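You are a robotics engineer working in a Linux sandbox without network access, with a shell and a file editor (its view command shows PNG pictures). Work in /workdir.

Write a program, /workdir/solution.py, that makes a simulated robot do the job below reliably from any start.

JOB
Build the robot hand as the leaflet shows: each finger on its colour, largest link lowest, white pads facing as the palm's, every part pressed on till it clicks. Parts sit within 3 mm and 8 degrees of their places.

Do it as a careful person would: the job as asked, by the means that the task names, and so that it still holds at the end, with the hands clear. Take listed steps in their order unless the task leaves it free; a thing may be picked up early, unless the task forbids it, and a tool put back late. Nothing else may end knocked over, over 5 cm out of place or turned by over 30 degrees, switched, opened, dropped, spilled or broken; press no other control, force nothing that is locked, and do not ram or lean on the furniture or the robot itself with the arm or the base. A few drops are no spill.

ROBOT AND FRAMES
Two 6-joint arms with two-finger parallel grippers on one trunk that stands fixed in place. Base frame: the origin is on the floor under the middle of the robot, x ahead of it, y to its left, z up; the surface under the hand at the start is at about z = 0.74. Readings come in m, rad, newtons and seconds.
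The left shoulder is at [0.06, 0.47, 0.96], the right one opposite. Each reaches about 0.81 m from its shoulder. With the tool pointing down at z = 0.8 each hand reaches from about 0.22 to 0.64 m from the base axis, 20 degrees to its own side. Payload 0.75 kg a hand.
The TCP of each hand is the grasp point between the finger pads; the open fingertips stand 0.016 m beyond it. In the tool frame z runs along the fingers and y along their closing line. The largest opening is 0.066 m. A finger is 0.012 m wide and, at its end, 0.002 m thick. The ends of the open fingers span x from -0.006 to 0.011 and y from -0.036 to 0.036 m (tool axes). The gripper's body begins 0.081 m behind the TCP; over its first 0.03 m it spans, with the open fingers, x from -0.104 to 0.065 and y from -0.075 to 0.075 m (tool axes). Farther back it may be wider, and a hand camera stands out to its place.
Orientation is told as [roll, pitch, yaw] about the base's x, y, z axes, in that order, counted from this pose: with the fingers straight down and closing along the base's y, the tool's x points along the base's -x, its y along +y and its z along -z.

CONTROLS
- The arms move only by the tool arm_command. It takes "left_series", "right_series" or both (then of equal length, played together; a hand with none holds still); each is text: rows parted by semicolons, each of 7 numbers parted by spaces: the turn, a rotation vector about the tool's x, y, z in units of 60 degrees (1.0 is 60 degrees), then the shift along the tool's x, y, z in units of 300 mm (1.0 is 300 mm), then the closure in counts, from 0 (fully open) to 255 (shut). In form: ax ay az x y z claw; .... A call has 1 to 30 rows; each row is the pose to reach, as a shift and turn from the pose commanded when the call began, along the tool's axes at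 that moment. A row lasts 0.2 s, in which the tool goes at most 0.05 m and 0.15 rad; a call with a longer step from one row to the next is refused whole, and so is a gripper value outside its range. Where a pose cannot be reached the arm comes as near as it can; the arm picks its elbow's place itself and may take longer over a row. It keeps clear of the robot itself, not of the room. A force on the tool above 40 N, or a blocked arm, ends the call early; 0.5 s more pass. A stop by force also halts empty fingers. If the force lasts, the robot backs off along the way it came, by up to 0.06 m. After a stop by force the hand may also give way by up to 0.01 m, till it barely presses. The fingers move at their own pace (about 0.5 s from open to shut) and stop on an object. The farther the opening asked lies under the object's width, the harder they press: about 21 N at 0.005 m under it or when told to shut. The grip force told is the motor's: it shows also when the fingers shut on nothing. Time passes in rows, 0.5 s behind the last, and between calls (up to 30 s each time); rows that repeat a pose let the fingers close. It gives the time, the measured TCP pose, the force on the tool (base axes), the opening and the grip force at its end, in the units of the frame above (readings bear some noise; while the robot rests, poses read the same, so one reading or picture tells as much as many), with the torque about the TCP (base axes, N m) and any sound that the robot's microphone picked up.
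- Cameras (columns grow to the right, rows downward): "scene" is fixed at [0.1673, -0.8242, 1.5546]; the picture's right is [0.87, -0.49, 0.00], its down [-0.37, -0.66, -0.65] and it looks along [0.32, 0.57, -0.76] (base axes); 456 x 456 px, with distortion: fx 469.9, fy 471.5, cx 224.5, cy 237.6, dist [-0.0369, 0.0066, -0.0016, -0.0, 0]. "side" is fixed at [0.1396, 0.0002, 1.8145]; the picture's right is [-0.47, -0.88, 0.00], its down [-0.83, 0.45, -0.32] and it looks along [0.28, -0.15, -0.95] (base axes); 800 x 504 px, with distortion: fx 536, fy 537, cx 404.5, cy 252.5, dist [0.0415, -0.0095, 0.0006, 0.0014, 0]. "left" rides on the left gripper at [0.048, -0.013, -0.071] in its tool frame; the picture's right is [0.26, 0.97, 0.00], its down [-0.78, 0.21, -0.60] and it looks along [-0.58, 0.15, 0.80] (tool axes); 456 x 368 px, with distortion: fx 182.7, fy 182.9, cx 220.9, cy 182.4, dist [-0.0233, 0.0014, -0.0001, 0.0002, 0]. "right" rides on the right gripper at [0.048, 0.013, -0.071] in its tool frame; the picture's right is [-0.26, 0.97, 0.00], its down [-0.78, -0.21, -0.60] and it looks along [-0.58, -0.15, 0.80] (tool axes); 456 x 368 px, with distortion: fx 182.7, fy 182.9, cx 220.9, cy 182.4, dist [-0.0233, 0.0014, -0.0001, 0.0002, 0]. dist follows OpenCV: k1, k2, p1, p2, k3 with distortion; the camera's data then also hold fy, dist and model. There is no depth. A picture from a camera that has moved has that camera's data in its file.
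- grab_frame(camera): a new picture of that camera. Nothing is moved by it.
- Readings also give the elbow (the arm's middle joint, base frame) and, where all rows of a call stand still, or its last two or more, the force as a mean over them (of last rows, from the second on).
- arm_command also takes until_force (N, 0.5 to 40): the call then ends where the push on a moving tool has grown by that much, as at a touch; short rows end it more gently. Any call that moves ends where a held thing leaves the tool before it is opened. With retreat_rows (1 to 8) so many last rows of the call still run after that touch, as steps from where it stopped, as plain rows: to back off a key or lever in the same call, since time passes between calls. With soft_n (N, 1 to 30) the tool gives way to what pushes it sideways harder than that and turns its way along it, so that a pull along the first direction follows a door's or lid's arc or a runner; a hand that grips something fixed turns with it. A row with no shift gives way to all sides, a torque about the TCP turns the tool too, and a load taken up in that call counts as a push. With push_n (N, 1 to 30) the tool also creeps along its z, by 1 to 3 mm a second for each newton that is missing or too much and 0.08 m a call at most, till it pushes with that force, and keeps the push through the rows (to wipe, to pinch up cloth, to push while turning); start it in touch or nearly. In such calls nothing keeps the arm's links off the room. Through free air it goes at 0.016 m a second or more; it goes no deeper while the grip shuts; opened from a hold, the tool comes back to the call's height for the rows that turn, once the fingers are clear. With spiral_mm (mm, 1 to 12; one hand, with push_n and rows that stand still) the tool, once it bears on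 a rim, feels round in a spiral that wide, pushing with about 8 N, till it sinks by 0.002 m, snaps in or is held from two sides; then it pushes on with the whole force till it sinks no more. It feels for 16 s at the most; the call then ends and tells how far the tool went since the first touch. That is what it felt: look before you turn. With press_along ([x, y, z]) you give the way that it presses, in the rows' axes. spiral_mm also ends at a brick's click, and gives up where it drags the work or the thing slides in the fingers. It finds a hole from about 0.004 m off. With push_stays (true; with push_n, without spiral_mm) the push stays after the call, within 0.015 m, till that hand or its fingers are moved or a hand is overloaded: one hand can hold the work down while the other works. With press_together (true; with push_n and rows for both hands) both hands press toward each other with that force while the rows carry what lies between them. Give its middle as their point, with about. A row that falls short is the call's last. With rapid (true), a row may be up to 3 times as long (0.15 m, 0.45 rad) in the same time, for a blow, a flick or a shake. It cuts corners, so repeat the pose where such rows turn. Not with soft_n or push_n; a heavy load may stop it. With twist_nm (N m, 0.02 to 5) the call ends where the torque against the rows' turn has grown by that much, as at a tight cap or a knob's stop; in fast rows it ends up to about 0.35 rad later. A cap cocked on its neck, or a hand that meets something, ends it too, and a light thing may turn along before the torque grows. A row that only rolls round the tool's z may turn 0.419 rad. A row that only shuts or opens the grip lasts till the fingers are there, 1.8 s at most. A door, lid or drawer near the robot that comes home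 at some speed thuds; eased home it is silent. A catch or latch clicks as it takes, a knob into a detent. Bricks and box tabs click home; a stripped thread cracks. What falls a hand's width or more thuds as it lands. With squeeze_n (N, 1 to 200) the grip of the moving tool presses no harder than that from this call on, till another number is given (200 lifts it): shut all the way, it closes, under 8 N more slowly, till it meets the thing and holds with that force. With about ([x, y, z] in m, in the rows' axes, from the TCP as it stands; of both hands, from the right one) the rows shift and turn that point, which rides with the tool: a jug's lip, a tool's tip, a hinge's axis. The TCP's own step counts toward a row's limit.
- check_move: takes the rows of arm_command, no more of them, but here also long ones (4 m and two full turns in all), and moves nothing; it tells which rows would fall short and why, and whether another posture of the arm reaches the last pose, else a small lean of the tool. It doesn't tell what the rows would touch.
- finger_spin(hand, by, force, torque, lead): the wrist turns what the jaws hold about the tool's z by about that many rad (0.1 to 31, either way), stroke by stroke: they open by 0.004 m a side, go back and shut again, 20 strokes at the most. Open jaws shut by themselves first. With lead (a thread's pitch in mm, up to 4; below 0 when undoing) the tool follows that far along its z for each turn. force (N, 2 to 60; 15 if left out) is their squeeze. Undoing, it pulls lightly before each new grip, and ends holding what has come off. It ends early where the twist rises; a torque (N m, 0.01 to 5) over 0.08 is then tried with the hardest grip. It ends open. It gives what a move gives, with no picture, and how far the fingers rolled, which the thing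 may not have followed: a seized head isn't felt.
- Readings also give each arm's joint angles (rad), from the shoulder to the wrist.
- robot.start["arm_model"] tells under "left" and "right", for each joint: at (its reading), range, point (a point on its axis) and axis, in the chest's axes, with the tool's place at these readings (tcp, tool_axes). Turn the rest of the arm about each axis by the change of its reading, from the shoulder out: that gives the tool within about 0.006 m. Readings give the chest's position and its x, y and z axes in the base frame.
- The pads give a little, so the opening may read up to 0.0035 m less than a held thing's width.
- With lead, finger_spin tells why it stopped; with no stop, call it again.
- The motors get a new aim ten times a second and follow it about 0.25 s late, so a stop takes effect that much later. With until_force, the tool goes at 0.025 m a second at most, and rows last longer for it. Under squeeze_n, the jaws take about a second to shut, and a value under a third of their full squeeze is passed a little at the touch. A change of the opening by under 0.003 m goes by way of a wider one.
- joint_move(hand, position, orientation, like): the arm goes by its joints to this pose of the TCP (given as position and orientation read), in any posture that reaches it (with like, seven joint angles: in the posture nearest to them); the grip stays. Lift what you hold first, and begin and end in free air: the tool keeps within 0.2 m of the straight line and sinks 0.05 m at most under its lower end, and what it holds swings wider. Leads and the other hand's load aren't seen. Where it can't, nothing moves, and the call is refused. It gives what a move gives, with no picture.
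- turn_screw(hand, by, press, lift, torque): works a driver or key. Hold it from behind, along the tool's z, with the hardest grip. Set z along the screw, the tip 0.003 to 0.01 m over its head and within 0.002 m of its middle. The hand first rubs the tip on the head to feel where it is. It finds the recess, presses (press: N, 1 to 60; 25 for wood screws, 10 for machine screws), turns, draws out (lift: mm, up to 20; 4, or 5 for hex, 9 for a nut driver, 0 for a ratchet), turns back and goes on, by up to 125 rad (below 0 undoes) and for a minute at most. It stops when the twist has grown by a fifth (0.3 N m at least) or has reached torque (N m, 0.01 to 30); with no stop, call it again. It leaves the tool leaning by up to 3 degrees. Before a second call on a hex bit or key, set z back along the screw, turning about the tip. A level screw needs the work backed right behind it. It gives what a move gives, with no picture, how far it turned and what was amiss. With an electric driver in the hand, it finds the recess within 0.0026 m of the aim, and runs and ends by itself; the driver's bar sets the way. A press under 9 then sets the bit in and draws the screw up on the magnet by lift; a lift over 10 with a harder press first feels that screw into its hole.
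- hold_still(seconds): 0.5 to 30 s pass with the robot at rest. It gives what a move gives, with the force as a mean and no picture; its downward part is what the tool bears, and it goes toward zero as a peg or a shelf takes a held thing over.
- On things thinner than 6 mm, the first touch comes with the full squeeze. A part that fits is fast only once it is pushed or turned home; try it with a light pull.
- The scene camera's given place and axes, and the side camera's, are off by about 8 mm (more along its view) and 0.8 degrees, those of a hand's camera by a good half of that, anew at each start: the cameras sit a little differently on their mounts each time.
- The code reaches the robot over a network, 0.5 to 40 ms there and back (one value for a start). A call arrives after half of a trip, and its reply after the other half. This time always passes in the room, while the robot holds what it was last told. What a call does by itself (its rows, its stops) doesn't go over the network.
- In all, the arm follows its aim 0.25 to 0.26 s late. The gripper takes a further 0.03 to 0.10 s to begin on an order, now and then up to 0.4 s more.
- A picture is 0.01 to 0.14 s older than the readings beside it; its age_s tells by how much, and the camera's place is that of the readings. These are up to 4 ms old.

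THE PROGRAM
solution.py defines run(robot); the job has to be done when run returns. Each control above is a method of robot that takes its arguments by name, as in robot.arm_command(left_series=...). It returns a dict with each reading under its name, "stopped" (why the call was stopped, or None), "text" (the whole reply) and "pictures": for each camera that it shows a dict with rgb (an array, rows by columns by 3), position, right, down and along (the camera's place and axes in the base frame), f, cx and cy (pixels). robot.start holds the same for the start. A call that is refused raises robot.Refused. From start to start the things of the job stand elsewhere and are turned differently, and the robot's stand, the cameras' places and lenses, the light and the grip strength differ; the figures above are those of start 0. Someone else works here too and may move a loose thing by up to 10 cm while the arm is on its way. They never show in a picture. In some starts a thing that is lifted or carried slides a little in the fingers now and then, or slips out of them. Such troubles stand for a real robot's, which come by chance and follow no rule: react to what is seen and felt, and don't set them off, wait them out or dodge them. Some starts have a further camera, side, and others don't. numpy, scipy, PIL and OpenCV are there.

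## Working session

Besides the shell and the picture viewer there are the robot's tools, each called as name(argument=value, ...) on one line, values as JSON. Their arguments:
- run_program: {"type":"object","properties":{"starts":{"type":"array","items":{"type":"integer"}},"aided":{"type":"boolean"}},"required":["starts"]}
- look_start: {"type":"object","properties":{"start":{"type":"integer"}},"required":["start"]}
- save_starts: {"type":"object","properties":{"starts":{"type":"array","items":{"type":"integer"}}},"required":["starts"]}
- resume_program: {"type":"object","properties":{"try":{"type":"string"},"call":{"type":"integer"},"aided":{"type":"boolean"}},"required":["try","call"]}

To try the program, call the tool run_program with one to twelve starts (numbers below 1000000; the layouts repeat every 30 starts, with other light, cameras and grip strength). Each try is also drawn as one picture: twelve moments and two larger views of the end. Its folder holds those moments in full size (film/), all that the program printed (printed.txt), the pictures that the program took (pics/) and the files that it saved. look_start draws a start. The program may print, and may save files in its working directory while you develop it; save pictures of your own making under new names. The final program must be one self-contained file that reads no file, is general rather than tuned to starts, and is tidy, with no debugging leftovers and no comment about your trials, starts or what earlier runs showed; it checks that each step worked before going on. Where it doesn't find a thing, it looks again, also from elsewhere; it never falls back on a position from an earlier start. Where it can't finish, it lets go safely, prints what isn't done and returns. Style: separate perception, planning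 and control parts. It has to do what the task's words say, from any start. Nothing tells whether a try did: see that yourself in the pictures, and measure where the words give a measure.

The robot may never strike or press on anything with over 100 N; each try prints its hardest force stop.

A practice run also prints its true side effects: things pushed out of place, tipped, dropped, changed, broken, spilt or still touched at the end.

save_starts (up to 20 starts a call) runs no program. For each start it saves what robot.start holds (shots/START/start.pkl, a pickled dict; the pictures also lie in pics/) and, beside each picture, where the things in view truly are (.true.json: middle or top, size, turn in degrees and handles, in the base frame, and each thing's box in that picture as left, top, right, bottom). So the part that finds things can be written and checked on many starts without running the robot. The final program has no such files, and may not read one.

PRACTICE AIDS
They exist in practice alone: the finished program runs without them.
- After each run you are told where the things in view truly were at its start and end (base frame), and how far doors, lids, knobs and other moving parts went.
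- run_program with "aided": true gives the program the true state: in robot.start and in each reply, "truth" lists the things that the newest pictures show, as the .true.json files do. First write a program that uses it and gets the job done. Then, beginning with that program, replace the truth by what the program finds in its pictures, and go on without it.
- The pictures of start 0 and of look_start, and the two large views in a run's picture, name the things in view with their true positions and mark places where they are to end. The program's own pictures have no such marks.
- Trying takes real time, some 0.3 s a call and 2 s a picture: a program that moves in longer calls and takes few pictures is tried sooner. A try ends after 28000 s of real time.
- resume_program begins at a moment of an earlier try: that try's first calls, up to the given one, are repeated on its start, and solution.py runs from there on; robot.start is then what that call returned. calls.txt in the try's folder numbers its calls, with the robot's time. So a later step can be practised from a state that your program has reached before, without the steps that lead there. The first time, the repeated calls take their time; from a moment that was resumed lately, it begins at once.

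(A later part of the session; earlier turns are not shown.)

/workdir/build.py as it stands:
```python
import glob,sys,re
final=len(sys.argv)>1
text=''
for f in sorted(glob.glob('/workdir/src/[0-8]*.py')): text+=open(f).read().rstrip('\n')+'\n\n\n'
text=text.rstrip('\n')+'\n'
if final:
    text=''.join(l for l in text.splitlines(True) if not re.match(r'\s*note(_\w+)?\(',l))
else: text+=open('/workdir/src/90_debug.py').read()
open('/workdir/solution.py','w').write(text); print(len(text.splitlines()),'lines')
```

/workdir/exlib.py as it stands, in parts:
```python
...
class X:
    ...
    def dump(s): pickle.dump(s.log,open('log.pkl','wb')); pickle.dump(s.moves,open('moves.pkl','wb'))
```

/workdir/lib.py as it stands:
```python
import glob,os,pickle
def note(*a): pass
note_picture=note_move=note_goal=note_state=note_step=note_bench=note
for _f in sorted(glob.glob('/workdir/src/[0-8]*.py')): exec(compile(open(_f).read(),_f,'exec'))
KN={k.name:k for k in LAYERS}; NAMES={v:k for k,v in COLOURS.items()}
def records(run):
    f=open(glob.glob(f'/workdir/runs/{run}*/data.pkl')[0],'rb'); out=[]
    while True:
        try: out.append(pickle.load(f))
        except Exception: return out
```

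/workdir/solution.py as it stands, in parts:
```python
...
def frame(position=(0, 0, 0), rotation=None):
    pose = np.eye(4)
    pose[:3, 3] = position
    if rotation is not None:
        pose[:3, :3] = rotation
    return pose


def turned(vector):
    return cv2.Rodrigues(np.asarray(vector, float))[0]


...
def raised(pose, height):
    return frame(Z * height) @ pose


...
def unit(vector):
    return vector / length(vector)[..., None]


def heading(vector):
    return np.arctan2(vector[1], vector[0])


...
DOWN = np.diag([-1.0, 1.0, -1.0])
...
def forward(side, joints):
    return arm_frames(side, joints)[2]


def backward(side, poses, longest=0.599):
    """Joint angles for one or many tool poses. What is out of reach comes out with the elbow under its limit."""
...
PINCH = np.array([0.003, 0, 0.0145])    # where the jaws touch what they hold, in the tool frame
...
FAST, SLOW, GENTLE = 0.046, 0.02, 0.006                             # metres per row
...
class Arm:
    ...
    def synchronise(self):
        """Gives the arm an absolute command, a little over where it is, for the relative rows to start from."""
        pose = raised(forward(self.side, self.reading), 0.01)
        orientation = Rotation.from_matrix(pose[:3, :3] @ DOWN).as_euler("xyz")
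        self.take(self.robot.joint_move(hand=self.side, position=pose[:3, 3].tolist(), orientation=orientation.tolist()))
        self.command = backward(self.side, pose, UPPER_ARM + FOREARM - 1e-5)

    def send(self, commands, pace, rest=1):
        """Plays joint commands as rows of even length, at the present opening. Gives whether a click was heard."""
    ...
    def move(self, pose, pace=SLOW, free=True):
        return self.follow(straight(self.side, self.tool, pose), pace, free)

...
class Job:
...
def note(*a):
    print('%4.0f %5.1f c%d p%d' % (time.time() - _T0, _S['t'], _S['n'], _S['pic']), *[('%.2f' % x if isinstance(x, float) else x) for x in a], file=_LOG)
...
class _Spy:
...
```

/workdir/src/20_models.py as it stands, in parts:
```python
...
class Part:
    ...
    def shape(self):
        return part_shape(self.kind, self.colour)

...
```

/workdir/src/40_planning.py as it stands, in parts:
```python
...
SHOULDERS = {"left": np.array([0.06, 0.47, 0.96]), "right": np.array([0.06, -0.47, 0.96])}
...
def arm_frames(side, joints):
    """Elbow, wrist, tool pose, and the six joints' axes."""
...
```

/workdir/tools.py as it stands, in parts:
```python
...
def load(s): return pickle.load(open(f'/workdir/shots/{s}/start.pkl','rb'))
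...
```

```bash
cd /workdir && cut -c12-200 runs/012*/log.txt
```

```text
c4 p0 repeat 0 [ 1.05 -0.26 -0.97] [-0.3   0.55 -0.34] [ -1.72 -40.81   9.87   1.62 -14.76   2.49] [4.  5.2 0.7]
c5 p0 repeat 0 [ 1.05 -0.36 -0.87] [-0.3   0.55 -0.34] [ -1.57 -40.51   9.7    1.62 -14.89   2.63] [4.7 4.2 1.1]
c6 p0 repeat 0 [ 0.95 -0.46 -0.87] [-0.3   0.55 -0.34] [ -1.57 -39.86   8.61   1.62 -14.45   2.64] [4.  2.3 0.2]
c7 p0 repeat 0 [ 0.98 -0.45 -0.67] [-0.25  0.45 -0.34] [ -1.78 -38.14   6.4    2.16 -12.03   2.45] [ 3.9  2.9 -0.1]
c8 p0 repeat 0 [ 0.98 -0.45 -0.57] [-0.25  0.45 -0.34] [ -1.78 -38.16   6.76   2.16 -12.37   2.45] [3.1 2.4 0.3]
c9 p0 repeat 0 [ 0.98 -0.35 -0.17] [-0.25  0.45 -0.34] [ -1.93 -38.55   8.76   2.16 -13.97   2.3 ] [3.7 4.  0.9]
c10 p0 repeat 3 [ 0.97 -0.44  0.13] [-0.25  0.45 -0.46] [ -1.78 -38.29   9.31   2.14 -14.79   0.45] [ 2.9  2.9 -0.3]
c11 p0 repeat 3 [ 0.97 -0.44  0.33] [-0.25  0.45 -0.46] [ -1.78 -38.32  10.05   2.14 -15.48   0.45] [ 1.3  2.6 -0.1]
c12 p0 repeat 3 [ 0.89 -0.6   0.22] [-0.09  0.41 -0.46] [ -1.08 -35.09   4.29   0.77 -10.49   1.08] [2.2 2.9 0.8]
c13 p0 repeat 3 [ 0.89 -0.6   0.52] [-0.09  0.41 -0.46] [ -1.08 -35.15   5.38   0.77 -11.53   1.08] [2.  2.7 0.5]
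c14 p0 repeat 3 [ 0.89 -0.6   0.72] [-0.09  0.41 -0.46] [ -1.08 -35.19   6.11   0.77 -12.22   1.08] [ 2.1  2.7 -0.7]
c15 p0 repeat 3 [ 1.09 -0.5   1.12] [-0.09  0.41 -0.46] [ -0.95 -36.24   9.21   0.77 -14.27   1.2 ] [2.8 1.7 0. ]
c16 p0 still [ 1.11 -0.49  1.22] [-0.04  0.31 -0.46] [ -1.16 -34.5    6.64   1.31 -11.51   1.02] [2.8 2.9 0.2]
c17 p0 still [ 1.11 -0.49  1.42] [-0.04  0.31 -0.46] [ -1.16 -34.54   7.37   1.31 -12.2    1.02] [1.8 2.3 1.5]
c18 p0 still [ 1.11 -0.49  1.52] [-0.04  0.31 -0.46] [ -1.16 -34.56   7.74   1.31 -12.55   1.02] [ 1.5  1.6 -0.5]
c19 p0 updown 0.006 1 [ 1.21 -0.49 -1.28] [-0.04  0.31 -0.46] [ -1.03 -34.39  -1.9    1.31  -3.09   1.19] [5.1 4.8 1.9]
c20 p0 updown 0.006 1 [ 0.98 -0.7  -1.48] [-0.09  0.41 -0.57] [ -0.8  -34.81  -1.86   0.76  -4.62  -0.61] [5.  5.1 2.3]
c21 p0 updown 0.006 1 [ 1.79  0.1  -1.08] [-0.09  0.41 -0.46] [ -0.84 -40.02   8.24   0.77  -9.52   1.33] [5.6 5.3 1.7]
c22 p0 updown 0.006 1 [ 1.49 -0.3  -1.18] [-0.09  0.41 -0.46] [ -0.68 -37.76   4.09   0.77  -7.64   1.49] [5.6 5.7 0.6]
c23 p0 updown 0.006 1 [ 1.49 -0.3  -1.48] [-0.09  0.41 -0.46] [ -0.68 -37.71   3.01   0.77  -6.6    1.5 ] [5.6 4.4 1.5]
c24 p0 updown 0.006 4 [ 1.79 -0.1  -1.68] [-0.09  0.41 -0.46] [ -0.56 -39.29   5.     0.77  -7.01   1.62] [5.7 5.6 1.5]
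c25 p0 updown 0.006 4 [ 1.28 -0.3  -0.88] [-0.09  0.41 -0.57] [ -0.95 -37.15   4.07   0.75  -8.21  -0.78] [5.8 4.7 1.3]
c26 p0 updown 0.006 4 [ 0.99 -0.5  -2.38] [-0.09  0.41 -0.46] [ -1.09 -35.31  -4.02   0.77  -1.96   1.11] [5.  4.4 0.6]
c27 p0 updown 0.006 4 [ 1.78 -0.19 -1.58] [-0.04  0.43 -0.46] [ -0.03 -38.74   4.41  -0.19  -6.7    2.11] [5.4 5.4 2.1]
c28 p0 updown 0.006 4 [ 0.88 -0.78 -1.68] [-0.04  0.43 -0.57] [ -0.41 -33.89  -4.07  -0.2   -3.06  -0.25] [5.4 4.9 1.6]
c29 p0 updown 0.003 1 [ 1.48 -0.28 -2.38] [-0.04  0.43 -0.57] [ -0.3  -37.31  -0.66  -0.2   -3.05  -0.14] [5.3 4.6 1.1]
c30 p0 updown 0.003 1 [ 1.48 -0.48 -1.28] [-0.04  0.43 -0.57] [ -0.01 -36.85   2.24  -0.2   -6.41   0.13] [6.1 5.  1. ]
c31 p0 updown 0.003 1 [2.02 0.13 0.41] [ 0.04  0.28 -0.52] [ -0.51 -38.07   9.97   0.62 -10.04   0.65] [5.1 4.1 0.7]
c32 p0 updown 0.003 1 [ 1.28 -0.68 -1.28] [-0.04  0.43 -0.57] [ -0.   -35.57   0.09  -0.2   -5.53   0.14] [4.  3.4 0.6]
c33 p0 updown 0.003 1 [ 1.28 -0.59 -1.68] [-0.04  0.43 -0.46] [ -0.15 -35.83  -0.81  -0.19  -4.38   2.  ] [5.  4.9 0.5]
c34 p0 updown 0.020 1 [ 1.28 -0.48 -2.88] [-0.04  0.43 -0.57] [ -0.29 -35.96  -4.6   -0.2   -0.46  -0.12] [5.  5.2 2.2]
c35 p0 updown 0.020 1 [ 1.4  -0.66 -0.88] [ 0.07  0.36 -0.46] [  0.3  -33.98  -1.24  -0.61  -3.61   2.43] [5.2 4.6 1.9]
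c36 p0 updown 0.020 1 [ 0.98 -1.09 -1.08] [-0.04  0.43 -0.46] [  0.15 -33.38  -2.93  -0.19  -4.72   2.3 ] [5.3 4.3 1.8]
c37 p0 updown 0.020 1 [2.18 0.2  4.09] [ 0.31  0.04 -0.46] [ -0.25 -33.42  14.51   0.32 -12.9    1.88] [3.6 3.4 1.6]
c38 p0 updown 0.020 1 [ 1.3  -0.66 -0.98] [ 0.07  0.36 -0.46] [  0.16 -33.64  -2.15  -0.61  -3.04   2.3 ] [5.3 5.3 0.5]
c39 p0 left only [ 1.2  -0.66 -0.98] [ 0.07  0.36 -0.46] [  0.02 -33.31  -2.7   -0.61  -2.82   2.16] [5.1 6.  1.4]
c40 p0 left only [ 1.2  -0.66 -0.88] [ 0.07  0.36 -0.46] [  0.02 -33.33  -2.34  -0.61  -3.16   2.16] [4.4 4.7 1.4]
c41 p0 left only [ 1.1  -0.66 -0.78] [ 0.07  0.36 -0.46] [ -0.11 -33.02  -2.52  -0.61  -3.29   2.02] [4.4 4.5 1.2]
c42 p0 left only [ 1.1  -0.76 -0.68] [ 0.07  0.36 -0.46] [  0.03 -32.72  -2.69  -0.61  -3.42   2.16] [4.8 3.8 1.9]
```

```bash
cd /workdir && cat t30.py; OMP_NUM_THREADS=1 python t30.py 2>&1 | cut -c1-250 | tail -30; grep -n "yellow" -A14 runs/011_start0/log.txt | grep -E "STEP|above|on peg|press|assembly|MISHAP" | cut -c1-130 | head -60
```

```text
from lib import *
import sys
R=records(sys.argv[1]); last={}
for r in R:
    if r[0]=='pic' and r[-1]:
        for t in r[-1]:
            if t['centre'][2]>.8 and not (r[8] and r[8][0] in t['name'] and COLOURS.get(r[8][1],'fi') in t['name']):
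                v=(tuple(t['centre']),t['yaw'],t['tilt'],tuple(t['foot_top_z']))
                if last.get(t['name'])!=v: print(r[1],t['name'],v)
                last[t['name']]=v
Traceback (most recent call last):
  File "/workdir/t30.py", line 3, in <module>
    R=records(sys.argv[1]); last={}
              ~~~~~~~~^^^
IndexError: list index out of range
4: 166 144.0 c50 p22 STEP yellow knuckle right final cost 2.2 face 90 tilt -30 h 35 [450.7  55.6 765.9] upright [   0.  -463.2 -20
7- 176 154.5 c57 p23 assembly 0.81 [0.  0.6 1.1] [-0.3  0.6  0.4]
8- 180 158.8 c61 p23    above [ 0.2 -0.3 14.7] [-0.   0.1  0. ] F [ 0.   0.5 -3.1]
9- 181 160.4 c62 p23    on peg [3.3 1.8 8.4] [ 0.5 -0.5 -0.1] F [-0.5  0.7  1.7]
12- 185 162.6 c65 p24 assembly 0.83 [-0.   0.5  1. ] [-0.3  0.1 -0.1]
13- 189 166.4 c68 p24    above [-0.5 -0.5 14.1] [-0.4 -0.1 -0.1] F [ 2.4  1.1 -2.5]
14- 191 167.7 c69 p24    on peg [ 1.6 -0.5  5.9] [ 0.2 -0.4 -0.2] F [-1.1  0.   3.8]
15- 192 169.1 c70 p24    press 8 False [ 1.4 -0.5  1.9] [ 0.7 -0.5 -0.2] F [3.5 1.4 8.8]
16- 193 170.2 c71 p24    press 16 False [-0.9 -0.9 -1.1] [ 1.  -0.1 -0.2] F [ 9.1  3.8 13. ]
17- 194 171.3 c72 p24    press 24 False [-1.3 -0.6 -1.6] [ 1.2  0.1 -0.1] F [ 9.7  6.1 20.8]
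19- 196 172.5 c73 p24    press 32 True [-2.  0. -3.] [ 1.8  0.2 -0. ] F [12.7  7.5 24.3]
23- 226 193.4 c82 p27 STEP blue knuckle right final cost -0.6 face -180 tilt -0 h 27 [ 500.  -408.3  766.6] upright [   0.  -281.5
116: 497 426.9 c253 p48 STEP yellow long link right final cost -0.5 face 0 tilt -0 h 21 [ 496.9 -519.7  761.8] upright [   0.  -16
119- 510 438.1 c260 p49 assembly 0.76 [-1.  -0.6 -0.1] [ 0.  -0.6  0.1]
120- 516 443.4 c265 p49    above [ 1.4 -0.7 15.2] [-0.2 -0.4 -0.3] F [-3.1 -1.2 -1.1]
121- 518 444.8 c266 p49    on peg [3.  1.1 9. ] [ 0.2 -0.4  0.2] F [1.3 0.7 6.7]
124- 522 447.0 c269 p50 assembly 0.79 [-1.  -0.5  0.1] [ 0.  -0.3  0.1]
125- 527 451.3 c273 p50    above [-0.2 -0.3 15.1] [-0.1 -0.   0.2] F [-2.8 -2.   0.1]
126- 529 452.6 c274 p50    on peg [3.8 1.  8.5] [ 0.3 -0.8 -0. ] F [1.  0.1 6.5]
129- 533 454.9 c277 p51 assembly 0.80 [-0.9 -0.6  0.1] [ 0.  -0.5  0. ]
130- 539 460.3 c282 p51    above [-1.2  0.3 14.8] [0.  0.2 0.1] F [-0.6 -0.3 -0.2]
131- 540 461.7 c283 p51    on peg [ 1.  -0.2  8.2] [ 0.3 -0.2 -0.2] F [0.3 0.1 4.3]
134- 545 464.0 c286 p52 assembly 0.81 [-1.  -0.3  0. ] [ 0.  -0.2  0.1]
135- 550 469.6 c291 p52    above [ 0.1  0.3 15.2] [0.1 0.  0. ] F [-0.1  1.  -1.5]
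136- 552 471.2 c292 p52    on peg [3.6 1.1 8.7] [ 0.4 -1.  -0. ] F [ 0.3 -0.5  4.1]
137- 554 472.5 c293 p52 MISHAP the part does not click on
141: 571 491.0 c304 p54 STEP yellow long link right final cost -0.3 face -180 tilt -0 h 21 [ 494.9 -519.8  762.9] upright [   0.  
144- 586 507.3 c312 p55 assembly 0.81 [-1.5  0.4 -0.1] [-0.4  0.4 -0.4]
145- 588 509.1 c313 p55    above [ 0.5 -0.4 14.5] [-0.2 -0.1  0. ] F [-0.9 -0.4  0.9]
146- 590 510.2 c314 p55    on peg [0.3 0.3 6.2] [-0.  -0.3 -0.1] F [0.5 1.1 4.7]
147- 591 511.6 c315 p55    press 8 False [-0.2  0.7  1.4] [ 0.1 -0.5 -0.1] F [ 2.6  1.4 11.5]
149- 593 512.7 c316 p55    press 16 True [ 0.   0.8 -2.4] [ 0.4 -0.7 -0. ] F [ 6.   3.3 16.5]
151- 602 521.1 c321 p56 STEP blue long link right final cost 0.1 face 90 tilt -15 h 21 [ 570.3 -107.1  761.7] upright [   0.  -330
154- 612 529.5 c327 p57 assembly 0.71 [-0.1  0.2 -0.5] [-0.1  0.3 -0.2]
155- 619 535.1 c332 p57    above [-0.2 -0.7 13.9] [-0.   0.1 -0.4] F [-2.2 -2.1 -0.3]
156- 621 536.5 c333 p57    on peg [2.8 1.7 7.6] [ 0.1 -0.4  0.1] F [ 0.6 -0.9  3.4]
190: 738 622.0 c388 p64 STEP yellow short link right final cost -0.5 face 0 tilt -0 h 14 [256.9 -78.9 756.7] upright [  0.  -38.8 
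193- 756 637.8 c396 p65 assembly 0.82 [-1.5  0.   1.5] [ 0.2 -0.8  0.2]
194- 759 640.5 c398 p65    above [-0.1  0.2 13.4] [-0.3  0.1  0.1] F [ 0.  -0.5  0.2]
195- 761 641.7 c399 p65    on peg [-0.8  0.8  5.6] [ 0.1 -0.3  0.2] F [ 0.6 -0.2  3.3]
196- 763 643.0 c400 p65    press 8 False [0.2 0.1 4.7] [ 0.4 -0.8  0.1] F [ 2.4  1.2 16.2]
197- 765 644.1 c401 p65    press 16 False [-0.1  0.7  3.5] [ 0.8 -1.2  0.2] F [ 2.6  2.3 20.8]
198- 767 645.3 c402 p65    press 24 False [-1.   0.9  1. ] [ 0.9 -1.3  0.1] F [ 5.8  3.4 24.5]
200- 768 646.4 c403 p65    press 32 True [-5.9 -2.9 -9.4] [ 0.4 -0.5 -0.2] F [ 8.9  4.2 21.9]
202- 779 657.0 c408 p66 STEP blue short link right final cost 0.4 face -180 tilt -15 h 14 [363.   79.6 756.5] upright [  0.  -76. 
205- 794 667.1 c415 p67 assembly 0.60 [-2.2  2.4 -0.4] [-0.7 -0.7 -0.3]
```

```bash
cd /workdir && OMP_NUM_THREADS=1 python t30.py 011 2>&1 | cut -c1-150 | tail -40; grep -E "above|on peg|press" runs/011_start0/log.txt | grep -B1 -A3 "True" | grep -E "True" | cut -c12-130
```

```text
25 yellow knuckle ((0.425, -0.269, 0.822), -90.0, 5, (0.792, 0.852))
32 blue knuckle ((0.427, -0.212, 0.865), -90.0, 1, (0.836, 0.894))
37 green knuckle ((0.427, -0.16, 0.864), -91.0, 0, (0.835, 0.892))
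48 red knuckle ((0.427, -0.108, 0.864), -91.0, 0, (0.835, 0.892))
50 yellow knuckle ((0.426, -0.269, 0.822), -90.0, 4, (0.792, 0.852))
52 yellow knuckle ((0.426, -0.269, 0.822), -90.0, 3, (0.792, 0.852))
56 yellow knuckle ((0.427, -0.268, 0.821), -90.0, 1, (0.792, 0.85))
56 yellow long link ((0.426, -0.268, 0.862), -91.0, 1, (0.838, 0.886))
58 blue knuckle ((0.427, -0.212, 0.864), -90.0, 1, (0.836, 0.893))
59 blue knuckle ((0.427, -0.212, 0.864), -90.0, 2, (0.835, 0.894))
60 blue knuckle ((0.427, -0.212, 0.864), -90.0, 1, (0.835, 0.893))
60 blue long link ((0.426, -0.212, 0.905), -90.0, 2, (0.881, 0.93))
62 green knuckle ((0.427, -0.16, 0.864), -91.0, 1, (0.835, 0.893))
62 green long link ((0.427, -0.16, 0.905), -90.0, 1, (0.881, 0.929))
64 red long link ((0.427, -0.109, 0.905), -90.0, 2, (0.881, 0.929))
66 yellow knuckle ((0.426, -0.268, 0.822), -90.0, 4, (0.792, 0.851))
66 yellow long link ((0.423, -0.269, 0.863), -91.0, 4, (0.838, 0.887))
66 yellow short link ((0.418, -0.269, 0.893), -91.0, 4, (0.874, 0.912))
69 blue long link ((0.426, -0.211, 0.905), -90.0, 2, (0.881, 0.93))
70 blue knuckle ((0.427, -0.212, 0.864), -90.0, 0, (0.835, 0.892))
70 blue long link ((0.427, -0.212, 0.905), -90.0, 2, (0.881, 0.929))
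71 blue knuckle ((0.427, -0.212, 0.864), -90.0, 1, (0.835, 0.892))
71 blue long link ((0.427, -0.212, 0.905), -90.0, 1, (0.881, 0.928))
71 blue short link ((0.423, -0.212, 0.935), -91.0, 1, (0.917, 0.953))
76 red long link ((0.427, -0.108, 0.905), -90.0, 1, (0.881, 0.928))
c73 p24    press 32 True [-2.  0. -3.] [ 1.8  0.2 -0. ] F [12.7  7.5 24.3]
c111 p31    press 8 True [ 3.   1.2 -1.3] [ 0.2 -0.3 -0.1] F [2.8 1.7 8.9]
c157 p36    press 16 True [ 0.   0.7 -2.7] [0.2 0.  0. ] F [ 5.   4.2 12.4]
c248 p47    press 8 True [-0.8 -0.2 -1. ] [-0.1  0.1 -0. ] F [0.9 1.4 9.1]
c316 p55    press 16 True [ 0.   0.8 -2.4] [ 0.4 -0.7 -0. ] F [ 6.   3.3 16.5]
c349 p59    press 8 True [ 0.9 -0.1 -1.1] [-0.3  0.1  0.3] F [3.5 1.  9.4]
c366 p61    press 16 True [ 1.3 -0.3 -1.9] [ 0.4 -0.9  0.1] F [ 5.7  5.9 18. ]
c383 p63    press 8 True [ 1.5 -0.2 -2. ] [ 0.5 -0.6 -0.1] F [ 4.7  5.  10.6]
c403 p65    press 32 True [-5.9 -2.9 -9.4] [ 0.4 -0.5 -0.2] F [ 8.9  4.2 21.9]
c446 p70    press 16 True [ 0.3  0.4 -1.7] [ 0.2  0.2 -0.1] F [ 3.3  3.  19. ]
c491 p76    press 16 True [-0.   1.  -3.8] [-0.2 -0.3  0. ] F [ 4.   3.2 16.5]
```

```bash
cd /workdir && python build.py && cat >> solution.py <<'E'

def run(robot):
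    robot=_Spy(robot); job=Job(robot); arm=job.arms['right']; arm.synchronise()
    out=[]
    def log(tag):
        r=arm.reply; out.append((tag,arm.command.copy(),arm.reading.copy(),r['right_joint angles'],r['right_ft_force'],r['right_wrist_torque'],r['right_position'],r['right_orientation']))
    arm.opening=0.0
    for k,(x,y,ry,rx) in enumerate([(0.42,-0.29,0,0),(0.42,-0.29,-0.5,0),(0.42,-0.29,0.45,0),(0.42,-0.45,0,0.5),(0.42,-0.45,0,-0.5)]):
        R=turned(Z*heading(np.array([x-0.06,y+0.47])))@turned(Y*ry)@turned(X*rx)@DOWN
        P=frame(np.array([x,y,0.74])-R@PINCH,R)
        arm.move(raised(P,0.15),FAST); arm.move(raised(P,0.03)); log((k,'free'))
        arm.move(raised(P,0.015)); log((k,'free'))
        c0=arm.command.copy(); T0=forward('right',c0); rad=unit(np.array([x-0.06,y+0.47,0])); tan=np.cross(Z,rad)
        try:
            for dz,dr,dt in [(20,0,0),(25,0,0),(30,0,0),(35,0,0),(40,0,0),(40,4,0),(40,-4,0),(40,0,10),(40,0,-10),(30,0,0),(20,0,0),(0,0,0)]:
                arm.send([backward('right',frame((-Z*dz+rad*dr+tan*dt)/1000)@T0)],GENTLE,rest=2); log((k,dz,dr,dt))
        except Mishap as m: note(m); arm.move(raised(P,0.03),free=False); arm.synchronise()
        arm.move(raised(P,0.15),free=False)
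    pickle.dump(out,open('k.pkl','wb'))
E
```

```text
1692 lines
```

run_program(starts=[0], aided=true)

```text
start 0: the program crashed; ended at 4 s after 3 calls; force stops 1, the hardest at 40 N; side effects: none; picture: runs/013_start0/film.png
truly, at the start (base frame, m): red knuckle middle [0.316, -0.108, 0.768], turned 91.0 degrees; red long link middle [0.409, -0.369, 0.763], turned -165.0 degrees; red short link middle [0.322, -0.478, 0.758], turned -147.0 degrees; fingertip middle [0.375, 0.035, 0.755], turned -175.0 degrees; green knuckle middle [0.507, 0.212, 0.768], turned 69.0 degrees; green long link middle [0.268, -0.248, 0.763], turned -65.0 degrees; green short link middle [0.555, 0.082, 0.758], turned -100.0 degrees; fingertip middle [0.336, -0.565, 0.755], turned -128.0 degrees; blue knuckle middle [0.492, -0.323, 0.768], turned 162.0 degrees; blue long link middle [0.573, -0.105, 0.763], turned -73.0 degrees; blue short link middle [0.365, 0.08, 0.758], turned -134.0 degrees; fingertip middle [0.25, -0.129, 0.755], turned 157.0 degrees; yellow knuckle middle [0.452, 0.055, 0.768], turned -32.0 degrees; yellow long link middle [0.502, -0.517, 0.763], turned 13.0 degrees; yellow short link middle [0.26, -0.078, 0.758], turned 88.0 degrees; fingertip middle [0.546, -0.014, 0.755], turned -15.0 degrees
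truly, at the end (base frame, m): red knuckle middle [0.316, -0.108, 0.768], turned 91.0 degrees; red long link middle [0.409, -0.369, 0.763], turned -165.0 degrees; red short link middle [0.322, -0.478, 0.758], turned -147.0 degrees; fingertip middle [0.375, 0.035, 0.755], turned -175.0 degrees; green knuckle middle [0.507, 0.212, 0.768], turned 69.0 degrees; green long link middle [0.268, -0.248, 0.763], turned -65.0 degrees; green short link middle [0.555, 0.082, 0.758], turned -100.0 degrees; fingertip middle [0.336, -0.565, 0.755], turned -128.0 degrees; blue knuckle middle [0.492, -0.323, 0.768], turned 162.0 degrees; blue long link middle [0.573, -0.105, 0.763], turned -73.0 degrees; blue short link middle [0.365, 0.08, 0.758], turned -134.0 degrees; fingertip middle [0.25, -0.129, 0.755], turned 157.0 degrees; yellow knuckle middle [0.452, 0.055, 0.768], turned -32.0 degrees; yellow long link middle [0.502, -0.517, 0.763], turned 13.0 degrees; yellow short link middle [0.26, -0.078, 0.758], turned 88.0 degrees; fingertip middle [0.546, -0.014, 0.755], turned -15.0 degrees
Traceback (most recent call last):
  File "solution.py", line 1703, in run
    arm.move(raised(P,0.15),FAST); arm.move(raised(P,0.03)); log((k,'free'))
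                                   ~~~~~~~~^^^^^^^^^^^^^^^^
  File "solution.py", line 1299, in move
    return self.follow(straight(self.side, self.tool, pose), pace, free)
           ~~~~~~~~~~~^^^^^^^^^^^^^^^^^^^^^^^^^^^^^^^^^^^^^^^^^^^^^^^^^^
  File "solution.py", line 1292, in follow
    click = self.send(commands, pace)
  File "solution.py", line 1282, in send
    raise Mishap(self.reply["stopped"])
<run_path>.Mishap: stopped in row 7 (right hand): the force on the tool passed its limit at 40 N (the readings are from after the stop); the commanded pose is now the measured one
```

```bash
cd /workdir && cat > t34.py <<'E'
from lib import *
np.set_printoptions(precision=2,suppress=True,linewidth=200)
D=pickle.load(open(glob.glob('runs/013*/k.pkl')[0],'rb'))
rows=[]
for tag,c,q,ja,F,T,p,o in D:
    elbow,wrist,tool,axes=arm_frames('right',q)
    lev=tool[:3,3]-np.array([SHOULDERS['right']]*2+[elbow]+[wrist]*3)
    tau=(axes*(np.cross(lev,F)+T)).sum(1)
    rows.append((tag[0],c-q,tau,np.array(ja),q,c))
    if tag[0]==0: print(tag,np.array(F),1000*(c-q),tau,1000*np.array(p))
print(rows[0][3],rows[0][4])
k=np.array([r[0] for r in rows]); E=np.array([r[1] for r in rows]); Ta=np.array([r[2] for r in rows])
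for j in range(6):
    A=np.column_stack([Ta[:,j]]+[k==i for i in range(5)]); s=np.linalg.lstsq(A,E[:,j],rcond=None)[0]
    print(j,'K %.1f'%(-1/s[0]),'sag',1000*s[1:],'res %.2f'%(1000*np.std(A@s-E[:,j])),'range',np.ptp(1000*E[:,j]).round(1),np.ptp(Ta[:,j]).round(2))
E
OMP_NUM_THREADS=1 python t34.py; tail -3 runs/013*/log.txt | cut -c1-200
```

```text
   3   4.3 c3 p0   reply ['stops so far: 1, the hardest at 40 N', 'stopped in row 7 (right hand): the force on the tool passed its limit at 40 N (the readings are from after the stop); the commanded pTraceback (most recent call last):
  File "/workdir/t34.py", line 3, in <module>
    D=pickle.load(open(glob.glob('runs/013*/k.pkl')[0],'rb'))
                       ~~~~~~~~~~~~~~~~~~~~~~~~~~~~^^^
IndexError: list index out of range
```

```bash
cd /workdir && sed -i 's/\[(0.42,-0.29,0,0),(0.42,-0.29,-0.5,0),(0.42,-0.29,0.45,0),(0.42,-0.45,0,0.5),(0.42,-0.45,0,-0.5)\]/[(0.42,-0.45,0,0),(0.42,-0.45,-0.4,0),(0.42,-0.45,0.3,0),(0.42,-0.45,0,0.4),(0.42,-0.45,0,-0.4)]/' solution.py && sed -i "s/runs\/013/runs\/014/" t34.py
```

```text
(no output)
```

run_program(starts=[0], aided=true)

```text
start 0: the program ran to its end; ended at 64 s after 46 calls; force stops 5, the hardest at 46 N; side effects: none; picture: runs/014_start0/film.png
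truly, at the start (base frame, m): red knuckle middle [0.316, -0.108, 0.768], turned 91.0 degrees; red long link middle [0.409, -0.369, 0.763], turned -165.0 degrees; red short link middle [0.322, -0.478, 0.758], turned -147.0 degrees; fingertip middle [0.375, 0.035, 0.755], turned -175.0 degrees; green knuckle middle [0.507, 0.212, 0.768], turned 69.0 degrees; green long link middle [0.268, -0.248, 0.763], turned -65.0 degrees; green short link middle [0.555, 0.082, 0.758], turned -100.0 degrees; fingertip middle [0.336, -0.565, 0.755], turned -128.0 degrees; blue knuckle middle [0.492, -0.323, 0.768], turned 162.0 degrees; blue long link middle [0.573, -0.105, 0.763], turned -73.0 degrees; blue short link middle [0.365, 0.08, 0.758], turned -134.0 degrees; fingertip middle [0.25, -0.129, 0.755], turned 157.0 degrees; yellow knuckle middle [0.452, 0.055, 0.768], turned -32.0 degrees; yellow long link middle [0.502, -0.517, 0.763], turned 13.0 degrees; yellow short link middle [0.26, -0.078, 0.758], turned 88.0 degrees; fingertip middle [0.546, -0.014, 0.755], turned -15.0 degrees
truly, at the end (base frame, m): red knuckle middle [0.316, -0.108, 0.768], turned 91.0 degrees; red long link middle [0.409, -0.369, 0.763], turned -165.0 degrees; red short link middle [0.322, -0.478, 0.758], turned -147.0 degrees; fingertip middle [0.375, 0.035, 0.755], turned -175.0 degrees; green knuckle middle [0.507, 0.212, 0.768], turned 69.0 degrees; green long link middle [0.268, -0.248, 0.763], turned -65.0 degrees; green short link middle [0.555, 0.082, 0.758], turned -100.0 degrees; fingertip middle [0.336, -0.565, 0.755], turned -128.0 degrees; blue knuckle middle [0.492, -0.323, 0.768], turned 162.0 degrees; blue long link middle [0.573, -0.105, 0.763], turned -73.0 degrees;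 blue short link middle [0.365, 0.08, 0.758], turned -134.0 degrees; fingertip middle [0.25, -0.129, 0.755], turned 157.0 degrees; yellow knuckle middle [0.452, 0.055, 0.768], turned -32.0 degrees; yellow long link middle [0.502, -0.517, 0.763], turned 13.0 degrees; yellow short link middle [0.26, -0.078, 0.758], turned 88.0 degrees; fingertip middle [0.546, -0.014, 0.755], turned -15.0 degrees
```

```bash
cd /workdir && OMP_NUM_THREADS=1 python t34.py; tail -3 runs/014*/log.txt | cut -c1-200
```

```text
(0, 'free') [ 0.6 -0.1  1. ] [ 0.67 -2.67  2.1   5.37 -6.66 -4.93] [-0.03 -0.37 -0.36 -0.05 -0.03 -0.02] [ 421.7 -449.   784.5]
(0, 'free') [-3.1 -0.3  1.4] [-5.6  -7.01 -5.6   2.1  -8.63  1.88] [-0.05  0.17  1.19  0.    0.7   0.01] [ 421.4 -448.7  767.8]
(0, 20, 0, 0) [-10.6  -0.4  23.6] [ -4.56  15.02  -6.03   2.35 -23.23   0.62] [ 0.12 -6.24  0.78 -0.01  2.29 -0.04] [ 422.7 -449.   755.8]
[ 0.06  0.39  0.    2.05  0.    0.7  -0.  ] [ 0.06  0.39  2.05 -0.    0.7  -0.  ]
0 K 252.8 sag [-3.12 -4.5  -0.2   0.77 -0.75] res 3.51 range 16.3 1.8
1 K 266.1 sag [ -6.29  19.36 -13.22  -3.62  -4.65] res 12.14 range 68.2 11.12
2 K 403.6 sag [-1.84 -6.84 -0.61 -6.55 -6.16] res 2.98 range 21.0 4.54
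3 K 1.8 sag [  -6.8  1425.88  -44.19  -45.29   76.38] res 633.35 range 2865.6 0.74
4 K 161.1 sag [-6.7   4.67 -3.79 -3.88 -1.5 ] res 5.48 range 49.7 4.93
5 K -0.1 sag [  299.39 -1340.98  -183.1    165.59    52.64] res 522.77 range 2876.7 0.08
  42  59.7 c43 p0 stopped in row 3 (right hand): the force on the tool passed its limit at 44 N (the readings are from after the stop); the commanded pose is now the measured one
  43  61.0 c44 p0   reply ['stops so far: 5, the hardest at 46 N']
  44  63.9 c46 p0   reply ['stops so far: 5, the hardest at 46 N']
```

```bash
cd /workdir && python - <<'E'
s=open('solution.py').read()
a=s.index("            for dz,dr,dt in [(20"); b=s.index("        except Mishap as m: note(m); arm.move(raised(P,0.03)")
s=s[:a]+'''            def to(dz,dr,dt):
                arm.send([backward('right',frame((-Z*dz+rad*dr+tan*dt)/1000)@T0)],GENTLE,rest=3); log((k,dz,dr,dt))
            dz=8
            while np.linalg.norm(arm.reply['right_ft_force'])<19 and dz<40: dz+=1.5; to(dz,0,0)
            for d,dr,dt in [(0,2,0),(0,4,0),(0,-2,0),(0,0,4),(0,0,-4),(0,0,0),(-2,0,0),(-4,0,0),(-dz,0,0)]: to(dz+d,dr,dt)
'''+s[b:]
open('solution.py','w').write(s)
E
sed -i "s/runs\/014/runs\/015/" t34.py
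```

```text
(no output)
```

run_program(starts=[0], aided=true)

```text
start 0: the program ran to its end; ended at 143 s after 98 calls; force stops 0; side effects: none; picture: runs/015_start0/film.png
truly, at the start (base frame, m): red knuckle middle [0.316, -0.108, 0.768], turned 91.0 degrees; red long link middle [0.409, -0.369, 0.763], turned -165.0 degrees; red short link middle [0.322, -0.478, 0.758], turned -147.0 degrees; fingertip middle [0.375, 0.035, 0.755], turned -175.0 degrees; green knuckle middle [0.507, 0.212, 0.768], turned 69.0 degrees; green long link middle [0.268, -0.248, 0.763], turned -65.0 degrees; green short link middle [0.555, 0.082, 0.758], turned -100.0 degrees; fingertip middle [0.336, -0.565, 0.755], turned -128.0 degrees; blue knuckle middle [0.492, -0.323, 0.768], turned 162.0 degrees; blue long link middle [0.573, -0.105, 0.763], turned -73.0 degrees; blue short link middle [0.365, 0.08, 0.758], turned -134.0 degrees; fingertip middle [0.25, -0.129, 0.755], turned 157.0 degrees; yellow knuckle middle [0.452, 0.055, 0.768], turned -32.0 degrees; yellow long link middle [0.502, -0.517, 0.763], turned 13.0 degrees; yellow short link middle [0.26, -0.078, 0.758], turned 88.0 degrees; fingertip middle [0.546, -0.014, 0.755], turned -15.0 degrees
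truly, at the end (base frame, m): red knuckle middle [0.316, -0.108, 0.768], turned 91.0 degrees; red long link middle [0.409, -0.369, 0.763], turned -165.0 degrees; red short link middle [0.322, -0.478, 0.758], turned -147.0 degrees; fingertip middle [0.375, 0.035, 0.755], turned -175.0 degrees; green knuckle middle [0.507, 0.212, 0.768], turned 69.0 degrees; green long link middle [0.268, -0.248, 0.763], turned -65.0 degrees; green short link middle [0.555, 0.082, 0.758], turned -100.0 degrees; fingertip middle [0.336, -0.565, 0.755], turned -128.0 degrees; blue knuckle middle [0.492, -0.323, 0.768], turned 162.0 degrees; blue long link middle [0.573, -0.105, 0.763], turned -73.0 degrees; blue short link middle [0.365, 0.08, 0.758], turned -134.0 degrees; fingertip middle [0.25, -0.129, 0.755], turned 157.0 degrees; yellow knuckle middle [0.452, 0.055, 0.768], turned -32.0 degrees; yellow long link middle [0.502, -0.517, 0.763], turned 13.0 degrees; yellow short link middle [0.26, -0.078, 0.758], turned 88.0 degrees; fingertip middle [0.546, -0.014, 0.755], turned -15.0 degrees
```

```bash
cd /workdir && OMP_NUM_THREADS=1 python t34.py; tail -3 runs/015*/log.txt | cut -c1-200
```

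```text
(0, 'free') [ 0.7 -0.1  0.9] [  2.95  -5.73   6.62   1.24 -12.12   2.17] [-0.02 -0.36 -0.38 -0.06 -0.05 -0.03] [ 422.5 -448.7  785.3]
(0, 'free') [ 0.4 -0.2  1.5] [-4.55 -6.21  8.11  0.59 -9.15 -4.48] [-0.14 -0.54 -0.37  0.05 -0.    0.06] [ 424.1 -448.9  769.6]
(0, 9.5, 0, 0) [ 0.3 -0.2  1.7] [-4.55 -1.59  1.17  0.62 -6.83 -4.52] [-0.09 -0.58 -0.34 -0.03  0.03  0.01] [ 422.4 -449.   760.5]
(0, 11.0, 0, 0) [ 0.3 -0.7  1. ] [-4.39 -5.74  1.19  0.56 -6.71 -4.32] [-0.31 -0.32 -0.2  -0.06  0.04  0.05] [ 421.6 -449.1  757.5]
(0, 12.5, 0, 0) [1.5 0.2 1.3] [-4.33 -2.41  1.17  0.59 -8.01 -4.28] [ 0.   -0.69 -0.81  0.05 -0.21  0.04] [ 422.  -449.1  757.2]
(0, 14.0, 0, 0) [-0.7  0.4  8.6] [ -4.12  -1.85   1.16   0.55 -10.56  -4.03] [ 0.18 -2.83 -1.04  0.07  0.28 -0.02] [ 421.6 -449.2  755.9]
(0, 15.5, 0, 0) [-5.3  0.1 12. ] [ -4.12   3.12  -0.57   0.57 -11.8   -4.05] [ 0.15 -3.16  0.38  0.06  1.16 -0.  ] [ 421.6 -449.2  755.9]
(0, 17.0, 0, 0) [-5.9 -0.1 15.3] [ -4.11   6.84  -0.25   0.56 -15.84  -4.01] [ 0.08 -4.27  0.03  0.08  1.24  0.01] [ 421.7 -449.2  755.8]
(0, 18.5, 0, 0) [-8.1 -0.2 21.3] [ -3.82  10.3    0.02   0.54 -19.57  -3.7 ] [ 0.09 -5.87  0.1   0.04  1.8   0.01] [ 421.8 -449.3  755.6]
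(0, 18.5, 2, 0) [-12.    0.1  23. ] [ -3.81  14.19  -8.22   0.56 -15.21  -3.72] [ 0.26 -5.86  1.37  0.11  2.41  0.02] [ 421.8 -449.3  755.6]
(0, 18.5, 4, 0) [-13.8  -0.3  26.5] [ -3.76  14.85 -10.31   0.44 -20.79  -3.56] [ 0.19 -6.7   1.64  0.02  2.87 -0.01] [ 421.9 -449.3  755.5]
(0, 18.5, -2, 0) [-5.9  0.6 22.4] [ -3.82   6.43   8.24   0.52 -23.92  -3.69] [ 0.33 -6.67 -1.03  0.13  1.41  0.01] [ 421.8 -449.3  755.6]
(0, 18.5, 0, 4) [-6.3 -0.8 23.6] [  5.86  10.31  -0.02   3.8  -19.56   3.3 ] [-0.19 -7.03 -1.04 -0.02  1.49  0.03] [ 421.8 -449.2  755.6]
(0, 18.5, 0, -4) [-6.3  1.2 21.5] [-14.59   9.97   0.71   0.74 -20.94 -13.64] [ 0.52 -6.42 -0.86  0.21  1.34  0.04] [ 421.8 -449.4  755.6]
(0, 18.5, 0, 0) [-8.1 -0.6 20.2] [ -3.83  10.1    0.43   0.52 -20.78  -2.69] [-0.06 -5.62  0.15 -0.    1.66  0.01] [ 421.7 -449.3  755.6]
(0, 16.5, 0, 0) [-7.   0.7 16.2] [ -3.83   4.78   0.59   0.54 -15.62  -2.72] [ 0.42 -4.47  0.26  0.13  1.36 -0.02] [ 421.7 -449.3  755.7]
(0, 14.5, 0, 0) [-3.7  0.7 11.3] [ -4.12  -0.06   0.31   0.56 -10.5   -3.04] [ 0.35 -3.39 -0.38  0.11  0.69 -0.02] [ 421.6 -449.2  755.9]
(0, 0.0, 0, 0) [ 4.  -0.3 -3.1] [ -4.3  -28.68   2.17   0.39  -2.73  -2.08] [-0.2   0.24 -1.3  -0.05 -0.89  0.01] [ 418.4 -449.3  760.4]
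[ 0.06  0.39  0.    2.04  0.    0.71 -0.  ] [ 0.06  0.39  2.05  0.    0.71 -0.  ]
0 K 119.2 sag [-3.01 -2.62 -0.31 -0.12 -3.18] res 3.31 range 30.9 1.89
1 K 317.7 sag [-9.14 -7.65 -6.93 -7.86 -9.59] res 5.89 range 46.8 7.97
2 K 231.9 sag [-0.22 -3.91 -6.02 -3.34 -2.79] res 2.93 range 25.7 4.89
3 K 65.0 sag [  1.48 235.69   2.54   2.29  -2.91] res 361.45 range 4250.4 0.68
4 K 165.5 sag [-8.34 -2.64 -1.78 -3.06 -3.64] res 3.48 range 28.5 4.91
5 K -1.9 sag [  -9.14 -247.77   -7.4     3.05   -3.36] res 361.99 range 4258.6 0.13
```

```bash
cd /workdir && cat > t34.py <<'E'
from lib import *
np.set_printoptions(precision=2,suppress=True,linewidth=200)
D=pickle.load(open(glob.glob('runs/015*/k.pkl')[0],'rb'))
rows=[]
for tag,c,q,ja,F,T,p,o in D:
    elbow,wrist,tool,axes=arm_frames('right',q)
    lev=tool[:3,3]-np.array([SHOULDERS['right']]*2+[elbow]+[wrist]*3)
    tau=(axes*(np.cross(lev,F)+T)).sum(1)
    if F[2]>9 and tag[0]!=1: rows.append((tag[0],c-q,tau,np.array(ja),q,c))
k=np.array([r[0] for r in rows]); E=np.array([r[1] for r in rows]); Ta=np.array([r[2] for r in rows])
print('joint reading - reconstruction', np.std([np.delete(r[3],2)-r[4] for r in rows],0)*1000, np.mean([np.delete(r[3],2)-r[4] for r in rows],0)*1000)
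for j in range(6):
    A=np.column_stack([E[:,j]]+[k==i for i in (0,2,3,4)]); s=np.linalg.lstsq(A,Ta[:,j],rcond=None)[0]
    print(j,'K %.1f'%(-s[0]),'sag',-1000*s[1:]/s[0],'res Nm %.2f'%(np.std(A@s-Ta[:,j])),'range',np.ptp(1000*E[:,j]).round(1),np.ptp(Ta[:,j]).round(2))
# gravity / play model from run 011
R=records('011'); M=[r for r in R if r[0]=='move']
rows=[]
for a,b in zip(M,M[1:]):
    if a[2]==b[2] and abs(b[7][2])<4 and not b[11]: rows.append((b[2],b[4],b[3]-b[4],b[4]-a[4],b[5],b[10]))
def grav(side,q):
    elbow,wrist,tool,axes=arm_frames(side,q); S=SHOULDERS[side]; com=wrist+0.1*tool[:3,2]
    piv=[S,S,elbow,wrist,wrist,wrist]
    return np.array([[axes[j]@np.cross(p-piv[j],-Z) if j<=n else 0 for j in range(6)] for p,n in ((elbow,1),(wrist,2),(com,5))])
G=np.array([grav(r[0],r[1]) for r in rows]); E=np.array([r[2] for r in rows]); dq=np.array([r[3] for r in rows]); tr=np.array([r[4] for r in rows])
for j in range(6):
    ok=(np.abs(dq[:,j])>0.008)&(np.sign(dq[:,j])==tr[:,j]); g=G[ok][:,:,j]; t=tr[ok,j]
    cols=[np.ones(ok.sum()),t]; 
    if j in(1,2,3,4): cols+=[g[:,2],np.abs(g[:,2])*t]
    if j==1: cols+=[g[:,0]]
    A=np.column_stack(cols); s=least_squares(lambda x:A@x-1000*E[ok,j],np.zeros(A.shape[1]),loss='soft_l1',f_scale=2).x
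    print(j,ok.sum(),s,'mad',1.48*np.median(np.abs(A@s-1000*E[ok,j])))
E
OMP_NUM_THREADS=1 python t34.py
```

```text
joint reading - reconstruction [0.56 0.92 0.86 1.05 1.12 1.31] [-0.2   2.27 -2.3  -0.26  0.68 -0.45]
0 K 49.9 sag [-0.11 -0.8   0.4   2.75] res Nm 0.23 range 30.9 1.89
1 K 127.0 sag [-34.32 -32.48 -32.11 -35.82] res Nm 0.85 range 19.7 4.17
2 K 146.1 sag [-0.44 -9.75 -0.6  -3.21] res Nm 0.42 range 23.9 4.89
3 K 38.8 sag [ 2.88  3.34  1.43 -2.58] res Nm 0.14 range 12.9 0.68
4 K 62.3 sag [ 7.74 19.84 20.4  14.08] res Nm 0.50 range 19.4 3.34
5 K 2.3 sag [-0.67 -4.45  0.88  8.45] res Nm 0.02 range 24.6 0.1
0 77 [0.7  1.94] mad 3.036762961705185
1 169 [  1.97   2.51 -41.18  23.94  -9.85] mad 2.6055444711831806
2 197 [ -1.78   3.57 -24.32  14.88] mad 4.693442565741347
3 113 [ -0.3    0.59 -39.5   86.62] mad 3.018039751627222
4 225 [  0.07   2.4  -20.2   49.49] mad 4.500430933888338
5 152 [0.15 1.72] mad 4.670503128277582
```

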